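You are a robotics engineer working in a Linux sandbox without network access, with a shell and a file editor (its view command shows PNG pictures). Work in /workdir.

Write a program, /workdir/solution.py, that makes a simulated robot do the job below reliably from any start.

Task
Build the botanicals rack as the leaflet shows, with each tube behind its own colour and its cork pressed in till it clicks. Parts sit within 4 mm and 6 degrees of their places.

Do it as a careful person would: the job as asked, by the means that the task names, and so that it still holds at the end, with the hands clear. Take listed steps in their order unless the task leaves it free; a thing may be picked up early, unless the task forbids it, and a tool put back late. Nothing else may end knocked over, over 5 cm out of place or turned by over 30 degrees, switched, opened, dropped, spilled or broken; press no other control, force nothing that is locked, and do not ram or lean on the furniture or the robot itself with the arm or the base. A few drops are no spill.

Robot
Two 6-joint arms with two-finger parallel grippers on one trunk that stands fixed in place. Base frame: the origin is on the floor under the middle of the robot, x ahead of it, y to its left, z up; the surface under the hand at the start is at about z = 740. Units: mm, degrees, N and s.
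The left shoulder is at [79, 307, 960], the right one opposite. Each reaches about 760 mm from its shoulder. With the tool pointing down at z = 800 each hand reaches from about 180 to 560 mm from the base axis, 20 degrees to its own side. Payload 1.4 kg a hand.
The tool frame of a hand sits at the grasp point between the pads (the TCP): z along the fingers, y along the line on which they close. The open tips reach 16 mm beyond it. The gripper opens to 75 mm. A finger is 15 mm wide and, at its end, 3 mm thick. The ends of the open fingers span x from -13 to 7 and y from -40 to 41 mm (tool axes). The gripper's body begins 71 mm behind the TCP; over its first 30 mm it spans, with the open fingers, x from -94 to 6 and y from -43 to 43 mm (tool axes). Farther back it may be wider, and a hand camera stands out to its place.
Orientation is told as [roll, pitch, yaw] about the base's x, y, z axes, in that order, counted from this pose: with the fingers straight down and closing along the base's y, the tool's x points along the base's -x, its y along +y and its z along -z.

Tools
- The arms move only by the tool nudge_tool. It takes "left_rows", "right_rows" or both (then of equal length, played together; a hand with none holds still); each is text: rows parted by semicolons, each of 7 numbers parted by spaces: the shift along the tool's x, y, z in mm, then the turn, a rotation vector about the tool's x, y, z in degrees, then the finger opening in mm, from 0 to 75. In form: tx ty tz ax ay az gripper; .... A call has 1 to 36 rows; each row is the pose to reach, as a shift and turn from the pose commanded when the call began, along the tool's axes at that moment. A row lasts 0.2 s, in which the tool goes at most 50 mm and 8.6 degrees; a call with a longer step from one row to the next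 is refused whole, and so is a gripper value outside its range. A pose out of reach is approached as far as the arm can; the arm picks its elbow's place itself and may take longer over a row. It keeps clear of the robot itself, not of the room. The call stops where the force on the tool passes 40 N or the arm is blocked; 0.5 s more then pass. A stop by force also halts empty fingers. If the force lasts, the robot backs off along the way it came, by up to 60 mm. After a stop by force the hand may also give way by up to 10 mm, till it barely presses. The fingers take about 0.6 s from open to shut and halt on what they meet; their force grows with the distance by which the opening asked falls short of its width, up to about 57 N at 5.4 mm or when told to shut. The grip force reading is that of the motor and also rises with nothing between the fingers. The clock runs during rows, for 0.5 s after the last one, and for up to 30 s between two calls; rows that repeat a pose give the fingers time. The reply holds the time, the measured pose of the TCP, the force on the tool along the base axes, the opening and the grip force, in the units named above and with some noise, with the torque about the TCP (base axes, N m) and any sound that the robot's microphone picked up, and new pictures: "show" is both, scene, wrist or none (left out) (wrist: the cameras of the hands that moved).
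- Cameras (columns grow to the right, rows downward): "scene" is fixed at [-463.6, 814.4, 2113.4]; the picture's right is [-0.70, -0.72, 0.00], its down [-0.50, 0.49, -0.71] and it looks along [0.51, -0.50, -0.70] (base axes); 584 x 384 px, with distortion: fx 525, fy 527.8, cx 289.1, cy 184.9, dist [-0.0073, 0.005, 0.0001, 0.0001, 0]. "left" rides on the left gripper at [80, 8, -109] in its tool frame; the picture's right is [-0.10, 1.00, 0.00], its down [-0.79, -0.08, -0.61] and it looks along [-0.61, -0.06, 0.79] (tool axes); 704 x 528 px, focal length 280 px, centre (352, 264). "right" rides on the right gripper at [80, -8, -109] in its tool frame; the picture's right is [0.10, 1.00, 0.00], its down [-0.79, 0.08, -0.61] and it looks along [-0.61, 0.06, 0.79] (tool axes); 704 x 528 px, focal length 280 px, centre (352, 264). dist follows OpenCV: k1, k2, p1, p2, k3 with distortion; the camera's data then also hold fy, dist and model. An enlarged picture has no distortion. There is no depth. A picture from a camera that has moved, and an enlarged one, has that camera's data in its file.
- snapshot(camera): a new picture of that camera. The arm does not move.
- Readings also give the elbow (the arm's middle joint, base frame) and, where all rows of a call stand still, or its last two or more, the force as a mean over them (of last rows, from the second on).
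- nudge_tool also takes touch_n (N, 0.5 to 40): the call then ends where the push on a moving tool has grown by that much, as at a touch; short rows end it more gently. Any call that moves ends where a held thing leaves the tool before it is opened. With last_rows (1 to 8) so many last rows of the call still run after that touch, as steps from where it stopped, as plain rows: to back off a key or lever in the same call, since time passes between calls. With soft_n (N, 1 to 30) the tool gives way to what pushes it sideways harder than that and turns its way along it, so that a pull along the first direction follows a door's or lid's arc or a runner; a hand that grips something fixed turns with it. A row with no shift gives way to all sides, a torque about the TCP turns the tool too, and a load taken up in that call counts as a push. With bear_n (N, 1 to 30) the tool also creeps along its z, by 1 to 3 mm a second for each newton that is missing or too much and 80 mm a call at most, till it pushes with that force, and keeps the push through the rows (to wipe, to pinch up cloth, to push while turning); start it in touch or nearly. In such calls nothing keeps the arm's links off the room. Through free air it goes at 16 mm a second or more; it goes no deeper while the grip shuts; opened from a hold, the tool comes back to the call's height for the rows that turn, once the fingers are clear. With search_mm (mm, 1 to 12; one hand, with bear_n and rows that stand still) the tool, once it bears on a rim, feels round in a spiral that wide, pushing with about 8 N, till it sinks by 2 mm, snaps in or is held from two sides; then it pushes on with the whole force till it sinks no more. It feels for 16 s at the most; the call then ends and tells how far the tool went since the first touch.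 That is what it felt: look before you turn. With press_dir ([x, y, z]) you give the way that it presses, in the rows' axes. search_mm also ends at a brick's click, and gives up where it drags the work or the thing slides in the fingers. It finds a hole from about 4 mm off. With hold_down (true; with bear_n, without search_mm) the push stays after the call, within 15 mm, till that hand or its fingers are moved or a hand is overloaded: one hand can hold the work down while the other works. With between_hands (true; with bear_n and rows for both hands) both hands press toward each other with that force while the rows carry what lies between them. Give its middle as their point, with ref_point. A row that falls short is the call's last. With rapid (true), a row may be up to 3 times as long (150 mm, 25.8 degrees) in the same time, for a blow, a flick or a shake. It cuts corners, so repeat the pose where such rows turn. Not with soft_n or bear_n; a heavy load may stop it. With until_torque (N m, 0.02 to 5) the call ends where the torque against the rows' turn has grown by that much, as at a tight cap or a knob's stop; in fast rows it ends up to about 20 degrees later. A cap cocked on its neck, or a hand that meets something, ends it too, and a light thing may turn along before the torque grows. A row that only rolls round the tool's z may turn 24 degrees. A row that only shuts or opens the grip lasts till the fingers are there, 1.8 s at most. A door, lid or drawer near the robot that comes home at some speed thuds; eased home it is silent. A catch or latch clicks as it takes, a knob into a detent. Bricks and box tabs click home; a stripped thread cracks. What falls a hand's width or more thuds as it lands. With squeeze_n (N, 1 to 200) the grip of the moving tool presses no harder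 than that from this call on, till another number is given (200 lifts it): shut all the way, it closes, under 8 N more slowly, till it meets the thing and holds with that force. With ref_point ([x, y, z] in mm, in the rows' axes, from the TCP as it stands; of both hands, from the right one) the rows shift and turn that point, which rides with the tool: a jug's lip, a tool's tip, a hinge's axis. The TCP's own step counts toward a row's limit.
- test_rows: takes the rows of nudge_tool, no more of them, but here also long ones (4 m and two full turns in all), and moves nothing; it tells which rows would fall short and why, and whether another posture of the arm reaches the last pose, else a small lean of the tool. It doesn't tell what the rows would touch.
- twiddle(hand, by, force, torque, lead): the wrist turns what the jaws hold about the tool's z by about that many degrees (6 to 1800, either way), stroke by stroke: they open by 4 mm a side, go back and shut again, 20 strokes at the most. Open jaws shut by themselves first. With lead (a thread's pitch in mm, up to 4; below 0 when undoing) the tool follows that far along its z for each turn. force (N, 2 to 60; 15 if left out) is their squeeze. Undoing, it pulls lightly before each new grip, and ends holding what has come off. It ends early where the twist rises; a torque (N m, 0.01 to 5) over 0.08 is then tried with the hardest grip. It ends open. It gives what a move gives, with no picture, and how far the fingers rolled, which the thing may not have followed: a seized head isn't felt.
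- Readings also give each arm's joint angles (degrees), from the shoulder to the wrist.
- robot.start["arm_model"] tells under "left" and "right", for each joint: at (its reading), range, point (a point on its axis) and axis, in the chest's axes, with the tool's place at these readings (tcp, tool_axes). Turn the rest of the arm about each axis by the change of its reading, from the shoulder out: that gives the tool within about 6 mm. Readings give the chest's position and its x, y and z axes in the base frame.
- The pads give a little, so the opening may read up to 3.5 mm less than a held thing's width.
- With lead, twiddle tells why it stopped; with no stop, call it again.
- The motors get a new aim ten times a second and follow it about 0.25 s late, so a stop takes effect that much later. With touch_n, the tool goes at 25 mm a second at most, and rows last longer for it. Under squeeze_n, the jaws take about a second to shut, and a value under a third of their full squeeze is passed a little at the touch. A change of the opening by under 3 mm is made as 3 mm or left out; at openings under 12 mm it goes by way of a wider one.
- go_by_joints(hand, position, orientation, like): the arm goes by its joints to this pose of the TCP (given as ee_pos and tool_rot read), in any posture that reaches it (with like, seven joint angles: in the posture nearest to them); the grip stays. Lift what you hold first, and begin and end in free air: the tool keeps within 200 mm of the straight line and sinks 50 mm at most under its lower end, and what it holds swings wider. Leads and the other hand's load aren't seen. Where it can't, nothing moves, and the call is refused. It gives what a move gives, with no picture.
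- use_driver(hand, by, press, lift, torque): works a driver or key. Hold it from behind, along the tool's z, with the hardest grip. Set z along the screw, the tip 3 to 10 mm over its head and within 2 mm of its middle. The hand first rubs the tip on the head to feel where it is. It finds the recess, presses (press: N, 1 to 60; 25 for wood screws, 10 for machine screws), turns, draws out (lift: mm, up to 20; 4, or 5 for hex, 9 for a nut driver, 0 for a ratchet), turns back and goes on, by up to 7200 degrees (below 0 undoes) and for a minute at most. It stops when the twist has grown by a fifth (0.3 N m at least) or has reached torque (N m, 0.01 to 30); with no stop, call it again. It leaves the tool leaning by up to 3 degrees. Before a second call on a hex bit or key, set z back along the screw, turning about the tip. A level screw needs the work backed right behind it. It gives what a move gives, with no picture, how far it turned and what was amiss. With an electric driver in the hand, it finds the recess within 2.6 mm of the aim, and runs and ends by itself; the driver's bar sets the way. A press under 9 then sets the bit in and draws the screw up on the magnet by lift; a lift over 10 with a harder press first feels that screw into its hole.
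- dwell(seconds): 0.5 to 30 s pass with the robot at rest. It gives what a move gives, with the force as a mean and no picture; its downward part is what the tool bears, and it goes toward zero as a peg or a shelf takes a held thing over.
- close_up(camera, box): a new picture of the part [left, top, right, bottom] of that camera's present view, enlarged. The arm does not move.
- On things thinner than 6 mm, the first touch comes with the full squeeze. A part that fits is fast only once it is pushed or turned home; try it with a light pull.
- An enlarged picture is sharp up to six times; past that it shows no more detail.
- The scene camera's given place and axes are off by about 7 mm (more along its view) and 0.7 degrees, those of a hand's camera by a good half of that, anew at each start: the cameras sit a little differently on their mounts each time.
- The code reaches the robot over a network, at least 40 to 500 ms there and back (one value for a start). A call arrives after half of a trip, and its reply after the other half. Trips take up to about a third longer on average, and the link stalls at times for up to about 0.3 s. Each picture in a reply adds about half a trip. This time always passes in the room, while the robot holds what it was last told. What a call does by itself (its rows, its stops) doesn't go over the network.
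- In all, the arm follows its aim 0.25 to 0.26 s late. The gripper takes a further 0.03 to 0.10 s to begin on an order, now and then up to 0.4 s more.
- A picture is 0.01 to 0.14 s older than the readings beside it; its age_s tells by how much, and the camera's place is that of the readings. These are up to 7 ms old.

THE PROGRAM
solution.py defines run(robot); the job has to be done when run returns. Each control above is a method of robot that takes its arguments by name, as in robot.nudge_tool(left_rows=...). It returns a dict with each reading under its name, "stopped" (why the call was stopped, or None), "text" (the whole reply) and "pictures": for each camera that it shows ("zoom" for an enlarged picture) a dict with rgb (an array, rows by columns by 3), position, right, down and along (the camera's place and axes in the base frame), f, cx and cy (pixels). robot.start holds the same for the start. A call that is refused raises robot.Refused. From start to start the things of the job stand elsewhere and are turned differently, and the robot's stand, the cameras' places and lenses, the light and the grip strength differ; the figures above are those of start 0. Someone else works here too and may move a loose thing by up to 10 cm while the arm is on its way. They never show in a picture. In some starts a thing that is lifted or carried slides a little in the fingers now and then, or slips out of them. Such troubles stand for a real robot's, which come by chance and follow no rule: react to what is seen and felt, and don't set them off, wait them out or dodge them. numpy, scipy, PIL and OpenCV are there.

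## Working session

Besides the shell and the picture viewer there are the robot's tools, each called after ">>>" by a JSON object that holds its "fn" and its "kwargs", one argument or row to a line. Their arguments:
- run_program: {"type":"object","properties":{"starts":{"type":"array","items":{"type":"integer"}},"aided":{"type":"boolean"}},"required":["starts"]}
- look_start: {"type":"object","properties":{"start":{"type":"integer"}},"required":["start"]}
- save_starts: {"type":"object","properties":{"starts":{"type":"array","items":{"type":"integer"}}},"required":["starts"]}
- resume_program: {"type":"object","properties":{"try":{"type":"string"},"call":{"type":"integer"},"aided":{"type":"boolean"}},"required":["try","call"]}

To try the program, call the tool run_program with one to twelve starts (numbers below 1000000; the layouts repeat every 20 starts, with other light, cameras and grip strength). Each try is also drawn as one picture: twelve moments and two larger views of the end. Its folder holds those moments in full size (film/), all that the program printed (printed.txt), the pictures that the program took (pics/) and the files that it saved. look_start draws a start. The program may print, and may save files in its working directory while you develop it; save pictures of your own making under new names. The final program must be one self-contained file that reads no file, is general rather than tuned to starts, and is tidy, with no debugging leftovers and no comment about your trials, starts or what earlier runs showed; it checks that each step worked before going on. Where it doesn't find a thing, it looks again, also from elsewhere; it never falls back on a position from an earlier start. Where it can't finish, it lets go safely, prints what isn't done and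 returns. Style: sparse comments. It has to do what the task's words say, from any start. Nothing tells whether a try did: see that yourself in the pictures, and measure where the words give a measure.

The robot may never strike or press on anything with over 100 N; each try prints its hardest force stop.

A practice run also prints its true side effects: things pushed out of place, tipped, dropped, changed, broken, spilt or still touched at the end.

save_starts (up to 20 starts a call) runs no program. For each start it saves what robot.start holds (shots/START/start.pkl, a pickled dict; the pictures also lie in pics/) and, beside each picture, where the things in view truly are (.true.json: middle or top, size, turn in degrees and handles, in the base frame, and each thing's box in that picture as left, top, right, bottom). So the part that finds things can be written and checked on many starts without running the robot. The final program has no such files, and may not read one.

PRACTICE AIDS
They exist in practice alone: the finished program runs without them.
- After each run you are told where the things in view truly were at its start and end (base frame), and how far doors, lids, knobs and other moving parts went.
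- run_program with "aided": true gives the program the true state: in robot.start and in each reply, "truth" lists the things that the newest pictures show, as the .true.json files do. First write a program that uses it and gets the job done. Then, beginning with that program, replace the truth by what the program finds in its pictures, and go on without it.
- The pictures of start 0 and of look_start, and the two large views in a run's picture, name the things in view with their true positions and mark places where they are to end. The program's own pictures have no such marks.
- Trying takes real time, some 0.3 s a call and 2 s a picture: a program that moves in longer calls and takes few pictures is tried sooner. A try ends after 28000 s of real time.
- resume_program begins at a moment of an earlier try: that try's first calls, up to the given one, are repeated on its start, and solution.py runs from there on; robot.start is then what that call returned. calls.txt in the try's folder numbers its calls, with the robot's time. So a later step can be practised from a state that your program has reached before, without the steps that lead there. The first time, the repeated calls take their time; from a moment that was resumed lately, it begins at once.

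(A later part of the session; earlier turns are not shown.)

```bash
cd /workdir/dev; cat p4_robot.py p5_scene.py
```

```text
# ------------------------------------------------------------- the arms

class Trouble(Exception):
    """A step did not work."""


class Calibration:
    """Where the arms truly are against their readings, learned from things on the table.

    Per arm: joint offsets, joint gains, a step of the whole arm, a shift of the tool.
    The last three states are the base's x, y and yaw, which tie both arms together."""
    SIGMA = np.r_[0.8, 1.2, 1.2, 2.5, 2.5, 2.5, [0.3] * 6, 0.4, 0.8, 0.2, 7, 7, 7, 2, 2, 3]
    USUAL = np.array([0, 20, 90, 60, 90, 0])
    PIVOT = shift(400, 0, TABLE)
    WOBBLE = np.linalg.inv(spread(0.22, 0.9))

    def __init__(self, start):
        self.chains = {hand: Chain(start, hand) for hand in HANDS}
        self.span = {"left": slice(0, 21), "right": slice(21, 42)}
        self.x = np.zeros(45)
        self.P = np.diag(np.r_[self.SIGMA, self.SIGMA, 300, 300, 300] ** 2)

    def actual(self, hand, q, x=None):
        x = (self.x if x is None else x)[self.span[hand]]
        T = self.chains[hand].forward(q + x[:6] + x[6:12] * (q - self.USUAL) / 30)[0]
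        whole = self.PIVOT @ step_frame(np.r_[x[12:15] * DEG, x[15:18]]) @ inv(self.PIVOT)
        return whole @ T @ shift(*x[18:])

    def reading(self, hand, T):
        """What the arm reads when its tool truly is at T."""
        chain, guess = self.chains[hand], T
        for _ in range(2):
            q = chain.solve(guess)[0]
            guess = chain.forward(q)[0] @ inv(self.actual(hand, q)) @ T
        return guess

    def forget_base(self, T):
        self.x[42:] = T[0, 3], T[1, 3], yaw_of(T)
        self.P[42:], self.P[:, 42:] = 0, 0
        self.P[42:, 42:] = np.eye(3) * 300 ** 2

    def learn(self, view, fit, is_base=False):
        """Takes in a thing that stands on the table; False if it does not agree."""
        held = inv(view.cam @ inv(view.mount)) @ fit.T
        rows = list(range(6)) if is_base else [0, 1, 5]

        def miss(x):
            T = self.actual(view.hand, view.q, x) @ held
            level = standing(*x[42:]) if is_base else standing(T[0, 3], T[1, 3], yaw_of(T))
            return frame_step(inv(level) @ T)[rows]

        carry = adjoint(inv(held))
        noise = carry @ self.WOBBLE @ carry.T + 4 * np.linalg.inv(fit.info + spread(30, 100))
        x = self.x
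        for _ in range(2):
            error = miss(x)
            H = np.zeros((len(rows), 45))
            for i in np.r_[self.span[view.hand], 42:45]:
                H[:, i] = (miss(x + 0.01 * np.eye(45)[i]) - error) / 0.01
            error = error + H @ (self.x - x)
            weight = np.linalg.inv(H @ self.P @ H.T + noise[np.ix_(rows, rows)])
            gain = self.P @ H.T @ weight
            x = self.x - gain @ error
        if error @ weight @ error > 10 * len(rows):
            return False
        self.x, self.P = x, self.P - gain @ H @ self.P
        self.P = (self.P + self.P.T) / 2
        return True


def camera_pose(picture):
    axes = np.array([picture["right"], picture["down"], picture["along"]], float).T
    return frame(orthonormal(axes), picture["position"])


class Link:
    """The robot's controls and its latest readings."""

    def __init__(self, robot):
        self.robot, self.reply = robot, robot.start

    def call(self, name, **arguments):
        try:
            reply = getattr(self.robot, name)(**arguments)
        except self.robot.Refused as refusal:
            raise Trouble(f"the robot refused {name}: {refusal}")
        if "left_ee_pos" in reply:
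            self.reply = reply
        return reply


class Arm:
    """One arm with its camera. Poses given to it and told by it are true ones."""

    def __init__(self, link, calibration, hand):
        self.link, self.calibration, self.hand = link, calibration, hand
        self.chain = calibration.chains[hand]
        self.axes = self.read()[:3, :3]
        self.opening = 75.0
        self.nominal = inv(self.read()) @ camera_pose(link.reply["pictures"][hand])
        self.mount = self.nominal

    def get(self, name):
        return np.array(self.link.reply[f"{self.hand}_{name}"], float)

    def read(self):
        R = Rotation.from_euler("xyz", self.get("tool_rot"), degrees=True).as_matrix()
        return frame(R @ DOWNWARD, self.get("ee_pos"))

    def pose(self):
        return self.calibration.actual(self.hand, self.chain.solve(self.read())[0])

    def width(self):
        return float(self.get("gripper_width"))

    def room(self, T):
        return self.chain.solve(T)[1]

    def play(self, poses, **options):
        """Runs rows through these readings; the arm's present sag is carried along."""
        now, axes = self.read(), self.axes
        sag = now[:3, :3].T @ axes
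        rows = [np.r_[axes.T @ (T[:3, 3] - now[:3, 3]), log_rot(axes.T @ T[:3, :3] @ sag) / DEG, self.opening]
                for T in poses]
        text = "; ".join(" ".join(f"{value:.3f}" for value in row) for row in rows)
        reply = self.link.call("nudge_tool", **{f"{self.hand}_rows": text}, **options)
        self.axes = self.read()[:3, :3] @ sag if reply["stopped"] else poses[-1][:3, :3] @ sag
        return reply

    def move(self, *targets, pace=30.0, rest=0, **options):
        """Goes through the targets on straight lines, pace millimetres a row at the most."""
        corners = [self.read()] + [self.calibration.reading(self.hand, T) for T in targets]
        poses = []
        for A, B in zip(corners, corners[1:]):
            gap = frame_step(inv(A) @ B)
            length = max(norm(gap[3:]) / pace, norm(gap[:3]) / DEG / min(6.5, pace / 3))
            ease = min(length, 2)
            n = int(np.ceil(length + ease)) or 1
            speed = np.minimum(np.minimum(np.arange(n) + 0.5, n - 0.5 - np.arange(n)), max(ease, 0.5))
            poses += [between(A, B, t) for t in np.cumsum(speed) / speed.sum()]
        poses += poses[-1:] * rest
        while True:
            before = poses[35] if len(poses) > 36 else None
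            reply = self.play(poses[:36], **options)
            if before is None or reply["stopped"]:
                return reply
            poses = [self.read() @ inv(before) @ T for T in poses[36:]]

    def grip(self, opening, **options):
        self.opening = float(opening)
        return self.play([self.read()] * 2, **options)

    def settle(self, T, within=1.0, turned=0.6, tries=4):
        """Corrects the pose until the readings agree with it."""
        for _ in range(tries):
            gap = frame_step(inv(self.pose()) @ T)
            if norm(gap[3:]) < within and norm(gap[:3]) < turned * DEG:
                return True
            self.move(T, pace=15)
        return False

    def place_view(self, view):
        view.set_mount(self.mount)
        view.cam = self.calibration.actual(self.hand, view.q) @ self.mount
        return view

    def view_of(self, picture):
        tool = camera_pose(picture) @ inv(self.nominal)
        return self.place_view(View(picture, self.hand, self.chain.solve(tool)[0], tool, self.width()))

    def look(self):
        return self.view_of(self.link.call("snapshot", camera=self.hand)["pictures"][self.hand])

    def look_closely(self, points, border=14):
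        """An enlarged picture of the part of the view that holds these points."""
        X = apply(inv(self.pose() @ self.mount), points)
        uv = np.clip(X[:, :2] / np.maximum(X[:, 2:], 20) * 280 + [352, 264], 0, [704, 528])
        half = np.clip(((uv.max(0) - uv.min(0)) / 2 + border) @ np.diag([1, 4 / 3]), 80, 352).max()
        half = np.array([4, 3]) * int(half / 4)
        middle = np.int32(np.clip((uv.max(0) + uv.min(0)) / 2, half, [704, 528] - half))
        box = [int(v) for v in np.r_[middle - half, middle + half]]
        return self.view_of(self.link.call("close_up", camera=self.hand, box=box)["pictures"]["zoom"])


# ------------------------------------------------------ where everything is

class Thing:
    """A part, on the table or riding with its holder (another part or an arm)."""

    def __init__(self, kind, T, name=None, holder=None):
        self.kind, self.name = kind, name or kind.name
        self.put(T, holder)
        self.seat = None

    def put(self, T, holder=None):
        self.holder = holder
        self.local = T if holder is None else inv(holder.pose()) @ T

    def pose(self):
        return self.local if self.holder is None else self.holder.pose() @ self.local


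def solids_of(things, *but):
    return [(T, *solid) for thing in things if thing not in but
            for T in [thing.pose()] for solid in thing.kind.solids]


def gap(solids, points, most=30.0):
    """The least distance between points and solids, below 0 where they overlap."""
    near, far = points.min(0), points.max(0)
    for T, low, high, is_round in solids:
        middle = T[:3, :3] @ np.add(low, high) / 2 + T[:3, 3]
        half = abs(T[:3, :3]) @ np.subtract(high, low) / 2 + max(most, 0)
        if (middle + half < near).any() or (middle - half > far).any():
            continue
        X = (points - T[:3, 3]) @ T[:3, :3]
        d = np.maximum(low - X, X - high)
        if is_round:
            d = np.c_[np.hypot(X[:, 0], X[:, 1]) - high[0], d[:, 2]]
        most = min(most, (norm(np.maximum(d, 0), axis=1) + np.minimum(d.max(1), 0)).min())
    return most


def wireframe(corners, pitch):
    return np.vstack([np.linspace(a, b, int(norm(b - a) / pitch) + 2)
                      for a, b in itertools.combinations(np.array(corners, float), 2)])


def cloud_of(kind):
    """Points spread over a part."""
    pieces = []
    for low, high, is_round in kind.solids:
        if is_round:
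            pieces += [arc(0, 0, z, high[0], 0, n=8)[:, :3] for z in np.linspace(low[2], high[2], 7)]
        else:
            pieces.append(wireframe(box_corners(*zip(low, high)), 12))
    return np.vstack(pieces)


def upright(T, z=None):
    return standing(T[0, 3], T[1, 3], yaw_of(T), T[2, 3] if z is None else z)


def best_views(views, kind, T, solids, count):
    def worth(view):
        edges = in_sight(view, T, kind.edges(apply(inv(T), view.cam[:3, 3])), solids)[0]
        return len(edges) / norm(view.cam[:3, 3] - T[:3, 3])
    return sorted(views, key=worth, reverse=True)[:count]


def find(views, kind, count, known, area=AREA):
    """Up to count standing parts of a kind, clear of the known things, the surest first."""
    solids, cloud, ranked = solids_of(known), cloud_of(kind), []
    for score, T in search(views, kind.probes, *area, 4, kind.yaws, count + 8, kind.apart):
        if len(ranked) > count + 1 or score < 0.25 or gap(solids, apply(T, cloud)) < -9:
            continue
        fits = [fit_standing(view, kind, T, solids) for view in best_views(views, kind, T, solids, 3)]
        fits.sort(key=lambda fit: -fit.good * min(fit.count, 25))
        worth = score + np.mean([fit.good * min(fit.count / 25, 1) for fit in fits[:2]])
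        ranked.append((worth, upright(fits[0].T, TABLE)))
    found = []
    for worth, T in sorted(ranked, key=lambda pair: -pair[0]):
        say('  find', kind.name, worth, T[:2, 3], yaw_of(T))  #D
        if len(found) < count and worth > kind.sure and gap(solids + solids_of(found), apply(T, cloud)) > -4:
            found.append(Thing(kind, T))
    return found


def colour_scores(views, T, solids):
    """How well the band of a tube standing at T fits each label's colour."""
    total, votes = np.zeros(len(LABELS)), 1e-3
    for view in views:
        eye = apply(inv(T), view.cam[:3, 3])
        a, b = facing(12.8, eye)
        points = apply(T, np.vstack([arc(0, 0, z, 12.8, 0, a + 0.5, b - 0.5, 6)[:, :3] for z in (97, 101, 105)]))
        uv = view.project(points)
        weight = sample(view.free, uv) * ~hides(solids, view.cam[:3, 3], points) * (view.f / norm(eye)) ** 2
        weight *= apply(inv(view.cam), points)[:, 2] > 20
        total += [weight @ sample(view.colour(name), uv) for name in LABELS]
        votes += weight.sum()
    return total / votes


def find_tubes(views, block):
    """The tubes and the pestle in the block, by colour."""
    things = [Thing(TUBE, block.pose() @ shift(*place), holder=block) for place in BLOCK_PLACES]
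    scores = np.array([colour_scores(views, thing.pose(), solids_of(things, thing)) for thing in things])
    for i, j in zip(*linear_sum_assignment(-scores)):
        things[i].name, things[i].kind = LABELS[j], PESTLE if LABELS[j] == "white" else TUBE
        say('  tube', i, LABELS[j], scores[i])  #D
    return things
```

```bash
cd /workdir/dev; cat p6_plan.py p7_job.py
```

```text
# ------------------------------------------------------ grips and routes

class Grip:
    """How a kind of part is taken: across width, with the fingertips at height tip."""

    def __init__(self, width, tip, heading, tilts, best, slack):
        self.width, self.tip, self.heading = width, tip, heading
        self.tilts, self.best, self.slack = tilts, best, slack

    def hold(self, tilt):
        """The tool's pose in the part's axes."""
        return tool_pose((0, 0, self.tip), self.heading, tilt) @ shift(z=-16)


GRIPS = {
    SIDE: Grip(14, 54, 90, range(-10, 51, 10), 10, 22),
    RAIL: Grip(50, 2, 0, range(-20, 31, 10), 0, 20),
    TUBE: Grip(25, 100, 90, range(0, 51, 5), 15, 16),
    PESTLE: Grip(25, 108, 90, range(0, 51, 5), 15, 16),
    CORK: Grip(27, 14, 90, range(0, 46, 5), 10, 20),
}
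RELEASE = 8.0


@functools.cache
def hand_cloud(opening, sign):
    """Points spread over the gripper, its camera and the wrist."""
    pieces = [wireframe(part, 7 if i < 4 else 18) for i, part in enumerate(gripper_parts(opening, sign))]
    pieces.append(wireframe(box_corners((0, 104), (sign * 8 - 20, sign * 8 + 20), (-100, -135)), 20))
    pieces.append(box_corners((60, 88), (sign * 8 - 20, sign * 8 + 20), [-88]))
    pieces += [arc(-44, 0, z, 50, 0, n=14)[:, :3] for z in range(-110, -280, -25)]
    points = np.vstack(pieces)
    return points[np.unique(np.round(points / 3), axis=0, return_index=True)[1]]


def clearance(arm, T, opening, solids, most=30.0):
    """The gap between the hand at T and the things; all but the fingertips keep off the table."""
    cloud = hand_cloud(round(opening), SIGN[arm.hand])
    points = apply(T, cloud)
    return gap(solids, points, min(most, points[cloud[:, 2] < -20, 2].min() - TABLE))


def turned(kind, T):
    """The poses in which a part at T looks the same."""
    return [T @ frame(rot_z(turn)) for turn in range(0, 360, kind.period or 10)]


def best_stance(arm, kind, T, hold, opening, solids, rise):
    """The best (worth, pose of the part) in which to hold a part at T and lift it by rise."""
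    options = []
    for pose in turned(kind, T):
        tool = pose @ hold
        bearing = np.degrees(np.arctan2(*(tool[:3, 3] - arm.chain.points[0])[1::-1]))
        askew = abs(wrap(yaw_of(tool) + 180 - bearing))
        room = min(arm.room(tool), arm.room(shift(z=rise) @ tool)) if askew < 112 else -1
        if room > 3:
            options.append((min(room, 16) / 2 - askew / 40, pose))
    best = (-np.inf, None)
    for worth, pose in sorted(options, key=lambda option: -option[0]):
        if worth + 10 < best[0]:
            break
        clear = clearance(arm, pose @ hold, opening, solids, 10)
        if clear > 1.5 and worth + clear > best[0]:
            best = (worth + clear, pose)
    return best


def raised(T, z):
    return shift(z=max(0, z - T[2, 3])) @ T


def route(arm, goal, cloud, solids):
    """Corners of a clear way to goal that starts and ends upright; None if there is none."""
    start = arm.pose()

    def passable(A, B, margin):
        step = frame_step(inv(A) @ B)
        for t in np.linspace(0, 1, int(norm(step[3:]) / 20 + norm(step[:3]) / DEG / 8) + 2):
            T = between(A, B, t)
            points = apply(T, cloud)
            if arm.room(T) < 1 or points[:, 2].min() < TABLE + margin or gap(solids, points, margin) < margin:
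                return False
        return True

    def column(T, margin):
        poses = []
        for lift in range(0, 280, 20):
            if arm.room(shift(z=lift) @ T) < 1:
                break
            if passable(shift(z=lift) @ T, shift(z=lift) @ T, margin):
                poses.append(shift(z=lift) @ T)
        return poses[:2] + poses[2::2][:3]

    middle = between(start, goal, 0.5)
    inward = unit(arm.chain.points[0] - middle[:3, 3]) * [1, 1, 0]
    vias = [[]] + [[raised(shift(*(inward * pull)) @ middle, z)] for pull in (0, 70, 140, -70) for z in (940, 1020)]
    for margin in (22, 12):
        ways = [[A, *via, B] for A in column(start, margin) for B in column(goal, margin) for via in vias]
        ways.sort(key=lambda way: norm(np.diff([T[:3, 3] for T in [start, *way, goal]], axis=0), axis=1).sum()
                  + 40 * len(way))
        known = {}
        for way in ways:
            for A, B in zip(way, way[1:]):
                if (id(A), id(B)) not in known:
                    known[id(A), id(B)] = passable(A, B, margin)
                if not known[id(A), id(B)]:
                    break
            else:
                way.append(goal)
                return [B for A, B in zip([start] + way, way) if norm(A - B) > 1e-6]
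    return None


# ------------------------------------------------------------- the job

SURVEY = ((270, 330, 1010, 0, 0), (410, 330, 1000, 5, 8), (420, 170, 985, -25, 12),
          (400, -10, 960, -15, 25), (350, 60, 975, -55, 5), (270, 90, 990, 0, 3))
IN_HAND = spread([0.6, 5, 0.6], [5, 0.7, 5])


class Job:
    def __init__(self, robot):
        self.link = Link(robot)
        self.calibration = Calibration(robot.start)
        self.arms = [Arm(self.link, self.calibration, hand) for hand in HANDS]
        self.things, self.base = [], None

    def all(self, kind):
        return [thing for thing in self.things if thing.kind is kind]

    def held(self, arm):
        return next((thing for thing in self.things if thing.holder is arm), None)

    # ---- getting about

    def travel(self, arm, goal):
        held = self.held(arm)
        cloud = hand_cloud(round(arm.width()), SIGN[arm.hand])
        if held:
            cloud = np.vstack([cloud, apply(held.local, cloud_of(held.kind))])
        way = route(arm, goal, cloud, solids_of(self.things, held))
        if way is None:
            raise Trouble("no clear way for the hand")
        say('travel', arm.hand, *[T[:3, 3].round() for T in way])  #D
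        for corner in way:
            reply = arm.move(corner, pace=35)
            if reply["stopped"]:
                raise Trouble(f"the {arm.hand} arm was stopped on its way: {reply['stopped']}")
            arm.settle(corner, 5, 3, 2)

    def park(self, arm):
        T = tool_pose((230, SIGN[arm.hand] * 400, 1000), SIGN[arm.hand] * 20)
        if norm(arm.pose()[:3, 3] - T[:3, 3]) > 40:
            self.travel(arm, T)

    def use(self, arm):
        for other in self.arms:
            if other is not arm:
                self.park(other)

    # ---- looking

    def survey(self):
        views = []
        for arm in self.arms:
            self.use(arm)
            sign, taken = SIGN[arm.hand], []
            for x, y, z, yaw, tilt in SURVEY:
                arm.move(tool_pose((x, sign * y, z), sign * yaw, tilt), pace=45, rest=1)
                taken.append(arm.look())
            arm.mount = fit_mount(taken, arm.nominal)
            for view in taken[::-1]:
                fit = search_base(arm.place_view(view))
                if fit.good > 0.6 and fit.count > 100:
                    if self.base is None:
                        self.calibration.forget_base(fit.T)
                        self.base = Thing(BASE, fit.T)
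                    self.calibration.learn(view, fit, True)
            views += [(arm, view) for view in taken]
        views = [arm.place_view(view) for arm, view in views]
        self.base.put(standing(*self.calibration.x[42:]))
        self.things = [self.base]
        for kind, count in ((LEAFLET, 1), (RAIL, 1), (BLOCK, 1), (SIDE, 2), (CORK, 5)):
            self.things += find(views, kind, count, self.things)
            if kind is BLOCK:
                self.things += find_tubes(views, self.all(BLOCK)[0])

    def see_rack(self, views):
        """Fits the base, with the rail once that is on it."""
        rails = [rail for rail in self.all(RAIL) if rail.seat is not None]

        def edges_of(eye):
            return np.vstack([base_edges(eye)] + [moved(rail.local, rail_edges(apply(inv(rail.local), eye)))
                                                  for rail in rails])

        solids = solids_of(self.things, self.base)
        fit = fit_pose(views, self.base.pose(), edges_of, spread(0.7, 5), (8, 5, 3, 2, 2), solids)
        say('  rack', fit.good, fit.count, dstep(inv(self.base.pose()) @ fit.T))  #D
        if fit.good > 0.5:
            self.base.put(fit.T)
        return fit

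    def see_mounted(self, views, thing, prior):
        fit = fit_pose(views, thing.pose(), thing.kind.edges, prior, (6, 4, 3, 2, 2),
                       solids_of(self.things, thing), thing.holder.pose() @ thing.seat)
        say('  mounted', thing.name, fit.good, fit.count, dstep(inv(thing.holder.pose() @ thing.seat) @ fit.T))  #D
        keep('mounted', views[-1], thing.kind.name, fit.T, self.base.pose())  #D
        thing.put(fit.T, thing.holder)
        return fit

    def see_standing(self, arm, thing, near=False):
        solids = solids_of(self.things, thing)
        views = [arm.look()]
        fit = fit_standing(views[0], thing.kind, thing.pose(), solids)
        keep('stand', views[0], thing.kind.name, fit.T)  #D
        say('  stand', thing.name, fit.good, fit.count, dstep(inv(thing.pose()) @ fit.T))  #D
        if near:
            views.append(arm.look_closely(apply(fit.T, thing.kind.corners)))
            fit = fit_pose(views, fit.T, thing.kind.edges, ON_TABLE, (3, 2, 2), solids, upright(fit.T))
            keep('standz', views[1], thing.kind.name, fit.T)  #D
            say('  standz', thing.name, fit.good, fit.count, dstep(inv(thing.pose()) @ fit.T))  #D
        if fit.good < 0.45:
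            raise Trouble(f"the {thing.name} is not where it was")
        thing.put(fit.T, thing.holder)

    def see_held(self, arm, thing, views):
        carry = adjoint(inv(arm.hold))
        views = [copy.copy(view) for view in views]
        for view in views:
            view.cam = arm.pose() @ arm.mount
        fit = fit_pose(views, thing.pose(), thing.kind.edges, carry.T @ IN_HAND @ carry, (6, 4, 3, 2, 2),
                       solids_of(self.things, thing), arm.pose() @ inv(arm.hold))
        say('  held', fit.good, fit.count, dstep(inv(thing.pose()) @ fit.T), dstep(inv(arm.pose()) @ fit.T @ arm.hold))  #D
        keep('held', views[-1], thing.kind.name, fit.T, self.base.pose())  #D
        thing.put(fit.T, arm)
        return fit

    # ---- handling

    def plan(self, things, goal, rise):
        """The best (part, arm, tilt) for bringing one of the things to goal, or None."""
        best, choice = -np.inf, None
        for thing, arm in itertools.product(things, self.arms):
            grip, solids = GRIPS[thing.kind], solids_of(self.things, thing)
            for tilt in grip.tilts:
                hold = grip.hold(tilt)
                take = best_stance(arm, thing.kind, thing.pose(), hold, grip.width + grip.slack, solids, 60)[0]
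                if take > -np.inf:
                    put = best_stance(arm, thing.kind, goal, hold, grip.width + RELEASE, solids, rise)[0]
                    worth = min(take, put) + 0.2 * (take + put) - abs(tilt - grip.best) / 8
                    if worth > best:
                        best, choice = worth, (thing, arm, tilt)
        return choice

    def pick(self, arm, thing, tilt):
        grip, kind = GRIPS[thing.kind], thing.kind
        arm.hold = grip.hold(tilt)
        opening = grip.width + grip.slack
        stance = best_stance(arm, kind, thing.pose(), arm.hold, opening, solids_of(self.things, thing), 60)[1]
        thing.put(stance, thing.holder)

        def grasp(lift=0.0):
            T = thing.pose()
            return shift(z=lift) @ standing(T[0, 3], T[1, 3], yaw_of(T if kind.period else stance), T[2, 3]) @ arm.hold

        self.use(arm)
        arm.opening = opening
        self.travel(arm, grasp(kind.height - grip.tip + 25))
        self.see_standing(arm, thing)
        arm.settle(grasp(kind.height - grip.tip + 12), 1.5, 1)
        arm.move(grasp(3), pace=15, touch_n=20)
        arm.settle(grasp(1), 1.5, 1)
        self.see_standing(arm, thing, True)
        arm.settle(grasp(), 0.9, 0.7)
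        say('grasp miss', dstep(inv(grasp()) @ arm.pose()))  #D
        arm.grip(0)
        say('width', arm.width())  #D
        if not grip.width - 5 < arm.width() < grip.width + 2:
            raise Trouble(f"the fingers missed the {thing.name}")
        thing.put(arm.pose() @ inv(arm.hold), arm)
        arm.move(shift(z=40) @ arm.pose(), pace=12)

    def insert(self, arm, thing, holder, seat, entries):
        grip, kind, depth = GRIPS[thing.kind], thing.kind, entries[0]
        goal = best_stance(arm, kind, holder.pose() @ seat, arm.hold, grip.width + RELEASE,
                           solids_of(self.things, thing), depth + 15)[1]
        seat = inv(holder.pose()) @ goal

        def over(height):
            return holder.pose() @ seat @ shift(z=height) @ inv(thing.local)

        def miss():
            return frame_step(inv(holder.pose() @ seat) @ thing.pose())

        self.travel(arm, over(depth + 22))
        for height in (depth + 8, depth + 4):
            views = [arm.look()]
            self.see_rack(views)
            if height < depth + 5 and kind is not RAIL:
                views.append(arm.look_closely(apply(thing.pose(), box_corners((-20, 20), (-25, 25), (-30, 30)))))
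                self.see_rack(views)
            if holder is not self.base:
                self.see_mounted(views, holder, spread([1.5, 1.5, 1], [1, 1, 0.5]))
            self.see_held(arm, thing, views)
            arm.move(over(height), pace=10)
            arm.settle(over(height), 1.2, 0.5, 2)
            say('lined', miss() / [DEG, DEG, DEG, 1, 1, 1])  #D
        pressed = 0.0
        for _ in range(30):
            height = miss()[5]
            ahead = [entry for entry in entries if entry < height + 3]
            if ahead and height < ahead[0] + 8:
                stride, target = 2, over(height - 2)
            else:
                stride = height - ahead[0] - 5 if ahead else max(height, 0) + 3
                target = over(height - stride) if ahead else shift(z=-stride) @ arm.pose()
            reply = arm.move(target, pace=8)
            pressed = max(0.0, pressed + stride - height + miss()[5])
            say('creep', miss() / [DEG, DEG, DEG, 1, 1, 1], pressed)  #D
            if pressed > 7:
                if not ahead:
                    break
                reply = arm.play([arm.read()] * 4, bear_n=8, search_mm=4, press_dir=list(-arm.axes[2]))
                say('SEARCH', miss() / [DEG, DEG, DEG, 1, 1, 1], reply['text'].split('\n')[0])  #D
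                pressed = 0.0
        if kind is CORK:
            for _ in range(8):
                reply = arm.move(shift(z=-5) @ over(miss()[5]), pace=5)
                say('press', miss() / [DEG, DEG, DEG, 1, 1, 1])  #D
                if 'click' in reply['text'] or reply['stopped']:
                    break
            arm.move(shift(z=5 * _ + 5) @ arm.pose(), pace=8)
        arm.grip(grip.width + RELEASE)
        say('open', miss() / [DEG, DEG, DEG, 1, 1, 1])  #D
        thing.put(holder.pose() @ seat, holder)
        thing.seat = seat
        arm.move(shift(z=kind.height - grip.tip + 30) @ arm.pose(), pace=12)
        views = [arm.look()]
        self.see_rack(views)
        self.see_mounted(views, thing, spread(2, 3))

    def fit_in(self, things, holder, seat, entries):
        choice = self.plan([thing for thing in things if thing.seat is None], holder.pose() @ seat, entries[0] + 25)
        thing, arm, tilt = choice
        say('PLAN', thing.name, arm.hand, tilt)  #D
        self.pick(arm, thing, tilt)
        self.insert(arm, thing, holder, seat, entries)
```

```bash
cd /workdir/dev; cat dbg.py x7.py x8.py lib.py v.py
```

```text
# ---- dev logging
import pickle as _pk, time as _tm
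LOG=[]; _out=open('log.txt','w')
def dstep(T): x=frame_step(T); return np.r_[x[:3]/DEG,x[3:]]
def say(*a):
    _out.write(' '.join('['+' '.join('%.1f'%v for v in x.ravel())+']' if isinstance(x,np.ndarray) else f'{x:.2f}' if isinstance(x,float) else str(x) for x in a)+'\n'); _out.flush()
_keepf=open('views.pkl','wb')
def keep(tag,v,*more):
    say('  @%d %s'%(len(LOG),tag)); LOG.append(1)
    _pk.dump((tag,v.hand,cv2.imencode('.png',v.rgb.astype('u1'))[1],v.f,v.centre+.5,v.q,v.tool,v.width,v.cam,v.mount)+more,_keepf); _keepf.flush()
_call=Link.call; _n=[0]
def _logged(self,name,**k):
    r=_call(self,name,**k); _n[0]+=1
    if name in('snapshot','close_up'):
        say(' #%d'%_n[0],name,np.array(r[k['camera']+'_ee_pos']) if 'left_ee_pos' in r and k['camera']!='scene' else ''); return r
    h='left' if 'left_rows' in k or k.get('hand')=='left' else 'right'
    o={a:b for a,b in k.items() if 'rows' not in a or a=='last_rows'}; rows=k.get(h+'_rows','').split(';')
    extra=[l for l in r['text'].split('\n') if l and not any(l.startswith(p) for p in('time','left','right','chest'))]
    say(' #%d'%_n[0],h[0],len(rows),'['+' '.join('%.1f'%float(v) for v in rows[-1].split())+']',o or '','->',np.array(r[h+'_ee_pos']),'F',np.array(r[h+'_contact_force']),'w',r[h+'_gripper_width'],r['stopped'] or '',' | '.join(extra)[:300])
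    return r
Link.call=_logged
_K={k.name:k for k in(BASE,RAIL,BLOCK,SIDE,CORK,TUBE,PESTLE,LEAFLET)}
def _state(o,job):
    def enc(v):
        if isinstance(v,Kind): return ('K',v.name)
        if isinstance(v,Thing): return ('T',job.things.index(v)) if v in job.things else None
        if isinstance(v,Arm): return ('A',job.arms.index(v))
        return v
    return {k:enc(v) for k,v in o.__dict__.items() if k not in('link','calibration','chain','chains','arms','things')}
def ck(job,tag=''):
    st={k:v for k,v in _start[0].items() if k!='pictures'}; st['pictures']={c:{k:v for k,v in p.items() if k!='rgb'} for c,p in _start[0]['pictures'].items()}
    _pk.dump((st,job.link.reply|{'pictures':None},_state(job,job),_state(job.calibration,job),[_state(a,job) for a in job.arms],[_state(t,job) for t in job.things],_n[0]),open('ck%d.pkl'%_n[0],'wb')); say('CK',_n[0],tag)
_start=[None]; _li=Link.__init__
def _init(self,robot):
    if _start[0] is None: _start[0]=robot.start
    _li(self,robot)
Link.__init__=_init
def restore(robot,path):
    st,reply,J,C,A,T,n=_pk.load(open(path,'rb')); now=robot.start; _n[0]=n
    class R: start=st
    job=Job(R); job.link.robot=robot; job.link.reply=now if 'left_ee_pos' in now else reply
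    job.things=[Thing(BASE,np.eye(4)) for _ in T]
    def dec(v):
        if isinstance(v,tuple) and len(v)==2 and isinstance(v[0],str): return _K[v[1]] if v[0]=='K' else job.things[v[1]] if v[0]=='T' else job.arms[v[1]]
        return v
    for o,d in [(job,J),(job.calibration,C),*zip(job.arms,A),*zip(job.things,T)]: o.__dict__.update({k:dec(v) for k,v in d.items()})
    return job
def run(robot):
    job=Job(robot); job.survey(); B=job.base
    try:
        for x in sorted((-140,140),key=lambda x:(B.pose()@shift(x))[1,3]):
            job.fit_in(job.all(SIDE),B,shift(x,0,SLOT_FLOOR),[BASE_TOP-SLOT_FLOOR])
        job.fit_in(job.all(RAIL),B,shift(0,0,87),[15])
        rods={t.name:t for t in job.all(TUBE)+job.all(PESTLE)}
        for n in ('yellow','green','brown','pink','blue'):
            job.fit_in([rods[n]],B,shift(HOLES[LABELS.index(n)],0,HOLE_FLOOR),[99-HOLE_FLOOR,24-HOLE_FLOOR])
        for n in LABELS[:5]:
            job.fit_in(job.all(CORK),rods[n],shift(z=114),[11])
        job.fit_in([rods['white']],B,shift(105,0,HOLE_FLOOR),[99-HOLE_FLOOR,24-HOLE_FLOOR])
        for a in job.arms: job.park(a)
    except Exception:
        import traceback; say(traceback.format_exc()); print('fail')
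def run(robot):
    job=Job(robot); job.survey(); B=job.base; arm=job.arms[1]
    P=B.pose()@shift(0,0,24); T=tool_pose(P[:3,3]+[0,0,110],35,15); job.travel(arm,T)
    B0=B.pose(); ref=[None]
    def look(tag):
        before=arm.read(); v=arm.look(); f=fit_pose([v],B0,base_edges,spread(3,10),(8,5,3,2,2))
        tool=inv(f.T)@v.cam@inv(v.mount); est=inv(B0)@v.cam@inv(v.mount)
        if ref[0] is None: ref[0]=tool@inv(est)
        say('RES',tag,'drift',dstep(inv(before)@v.tool),'unseen',dstep(inv(ref[0]@est)@tool),'F',arm.get('contact_force'))
    look('start')
    for d in ((0,4,0),(0,-4,0),(4,0,0),(-4,0,0),(0,0,-4),(0,0,4),(0,10,0),(0,-10,0),(0,0,-20),(0,0,20)):
        A=arm.read(); arm.play([A@shift(*d)]); say('RES cmd',d,dstep(inv(A)@arm.read())); look('a')
        if d in((0,4,0),(0,0,-4),(4,0,0)): job.link.call('dwell',seconds=1.0); say('RES dwell',dstep(inv(A)@arm.read())); look('b')
    for pace in (3,8):
      for sg in (-1,1,-1,1):
        A=arm.pose(); arm.move(shift(z=sg*30)@A,pace=pace); say('RES vert',pace,sg,(arm.pose()-A)[:3,3],'F',arm.get('contact_force'))
import glob,pickle,json,os
for f in sorted(glob.glob('/workdir/dev/p[1-9]_*.py')): exec(compile(open(f).read(),f,'exec'))
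SAY=[True]
def say(*a):
    if SAY[0]: print(' '.join(np.array2string(x,precision=2,suppress_small=True) if isinstance(x,np.ndarray) else f'{x:.2f}' if isinstance(x,float) else str(x) for x in a))
def keep(*a): pass
np.set_printoptions(precision=2,suppress=True,linewidth=170)
def cam_of(p): return frame(orthonormal(np.array([p['right'],p['down'],p['along']]).T),p['position'])
def read_pose(r,h): return frame(Rotation.from_euler('xyz',r[h+'_tool_rot'],degrees=True).as_matrix()@DOWNWARD,r[h+'_ee_pos'])
def loadv(run):
    L=pickle.load(open(glob.glob(f'/workdir/runs/{run}/log.pkl')[0],'rb')); out=[]; last=None
    for name,k,r in L:
        if 'left_ee_pos' in r: last=r
        for c,p in (r.get('pictures') or {}).items():
            h=k['camera'] if c=='zoom' else c
            if h=='scene': continue
            v=View(p,h,np.array(last[h+'_joint angles'])[Chain.JOINTS],read_pose(last,h),last[h+'_gripper_width'])
            v.given=cam_of(p); v.tag=name; v.r=last; v.cmd=k.get('cmd',{}).get(h); out.append(v)
    return L,out
def overlay(v,T,E,im=None,col=(255,0,0),s=1,solids=(),gam=.7):
    if im is None: im=cv2.resize((255*(v.rgb/255)**gam).astype('u1'),None,fx=s,fy=s,interpolation=cv2.INTER_CUBIC)
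    if callable(E): E=E(apply(inv(T),v.cam[:3,3]))
    P=apply(T,E[:,:3]); P=P[~hides(solids,v.cam[:3,3],P)]
    for u in (v.project(P)+.5)*s-.5:
        if abs(u).max()<5000: cv2.circle(im,tuple(np.int32(np.round(u*16))),14,col,-1,cv2.LINE_AA,4)
    return im
def show(ims,n=3,name='/tmp/m.png',s=1):
    if isinstance(ims,np.ndarray): ims=[ims]; n=1
    h=max(i.shape[0] for i in ims); w=max(i.shape[1] for i in ims)
    ims=[cv2.copyMakeBorder(np.ascontiguousarray(i).astype('u1'),0,h-i.shape[0],0,w-i.shape[1],0) for i in ims]
    while len(ims)%n: ims.append(np.zeros_like(ims[0]))
    im=np.vstack([np.hstack(ims[i:i+n]) for i in range(0,len(ims),n)])
    if s!=1: im=cv2.resize(im,None,fx=s,fy=s,interpolation=cv2.INTER_AREA)
    cv2.imwrite(name,np.ascontiguousarray(im[...,::-1]))
def truth(s):
    out=[]
    for c in ('scene','left','right'):
        for x in json.load(open(f'/workdir/shots/{s%20}/pics/000_{c}.true.json'))['things']:
            if not any(o['name']==x['name'] and o['centre']==x['centre'] for o in out): out.append(x)
    return out
def tpose(t): return standing(*t['centre'][:2],t['yaw'],t['foot_top_z'][0])
def dstep(T): x=frame_step(T); return np.r_[x[:3]/DEG,x[3:]]
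def unpack(rec):
    tag,h,rgb,f,c,q,tool,w,cam,mount=rec[:10]
    v=View({'rgb':rgb,'f':f,'cx':c[0],'cy':c[1]},h,q,tool,w); v.set_mount(mount); v.cam=cam; v.tag=tag; return v
def loadx(run):
    L,*rest=pickle.load(open(glob.glob(f'/workdir/runs/{run}/log.pkl')[0],'rb')); return [unpack(r) for r in L],*rest
def loadk(run):
    f=open(glob.glob(f'/workdir/runs/{run}/views.pkl')[0],'rb'); out=[]
    while True:
        try: r=pickle.load(f)
        except Exception: return out
        out.append(r)
KINDS={k.name:k for k in(BASE,RAIL,BLOCK,SIDE,CORK,TUBE,PESTLE,LEAFLET)}
def unk(r):
    v=unpack(r[:2]+(cv2.imdecode(r[2],1),)+r[3:]); v.more=r[10:]; return v
def drawk(r,plain=False):
    v=unk(r); im=(255*(v.rgb/255)**.75).astype('u1')
    if not plain and len(v.more)>1:
        overlay(v,v.more[1],KINDS[v.more[0]].edges,im)
        if len(v.more)>2: overlay(v,v.more[2],base_edges,im,(0,255,0))
    return im
import sys; sys.path.insert(0,'/workdir/dev')
from lib import *
# v.py run ncols scale idx... (idx with p suffix: plain)
K=loadk(sys.argv[1]); ims=[]
for a in sys.argv[4:]:
    i=int(a.rstrip('p')); im=drawk(K[i],a.endswith('p')); cv2.putText(im,f'{i} {K[i][0]}',(4,20),0,.7,(255,255,0),2); ims.append(im)
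show(ims,int(sys.argv[2]),s=float(sys.argv[3]))
```

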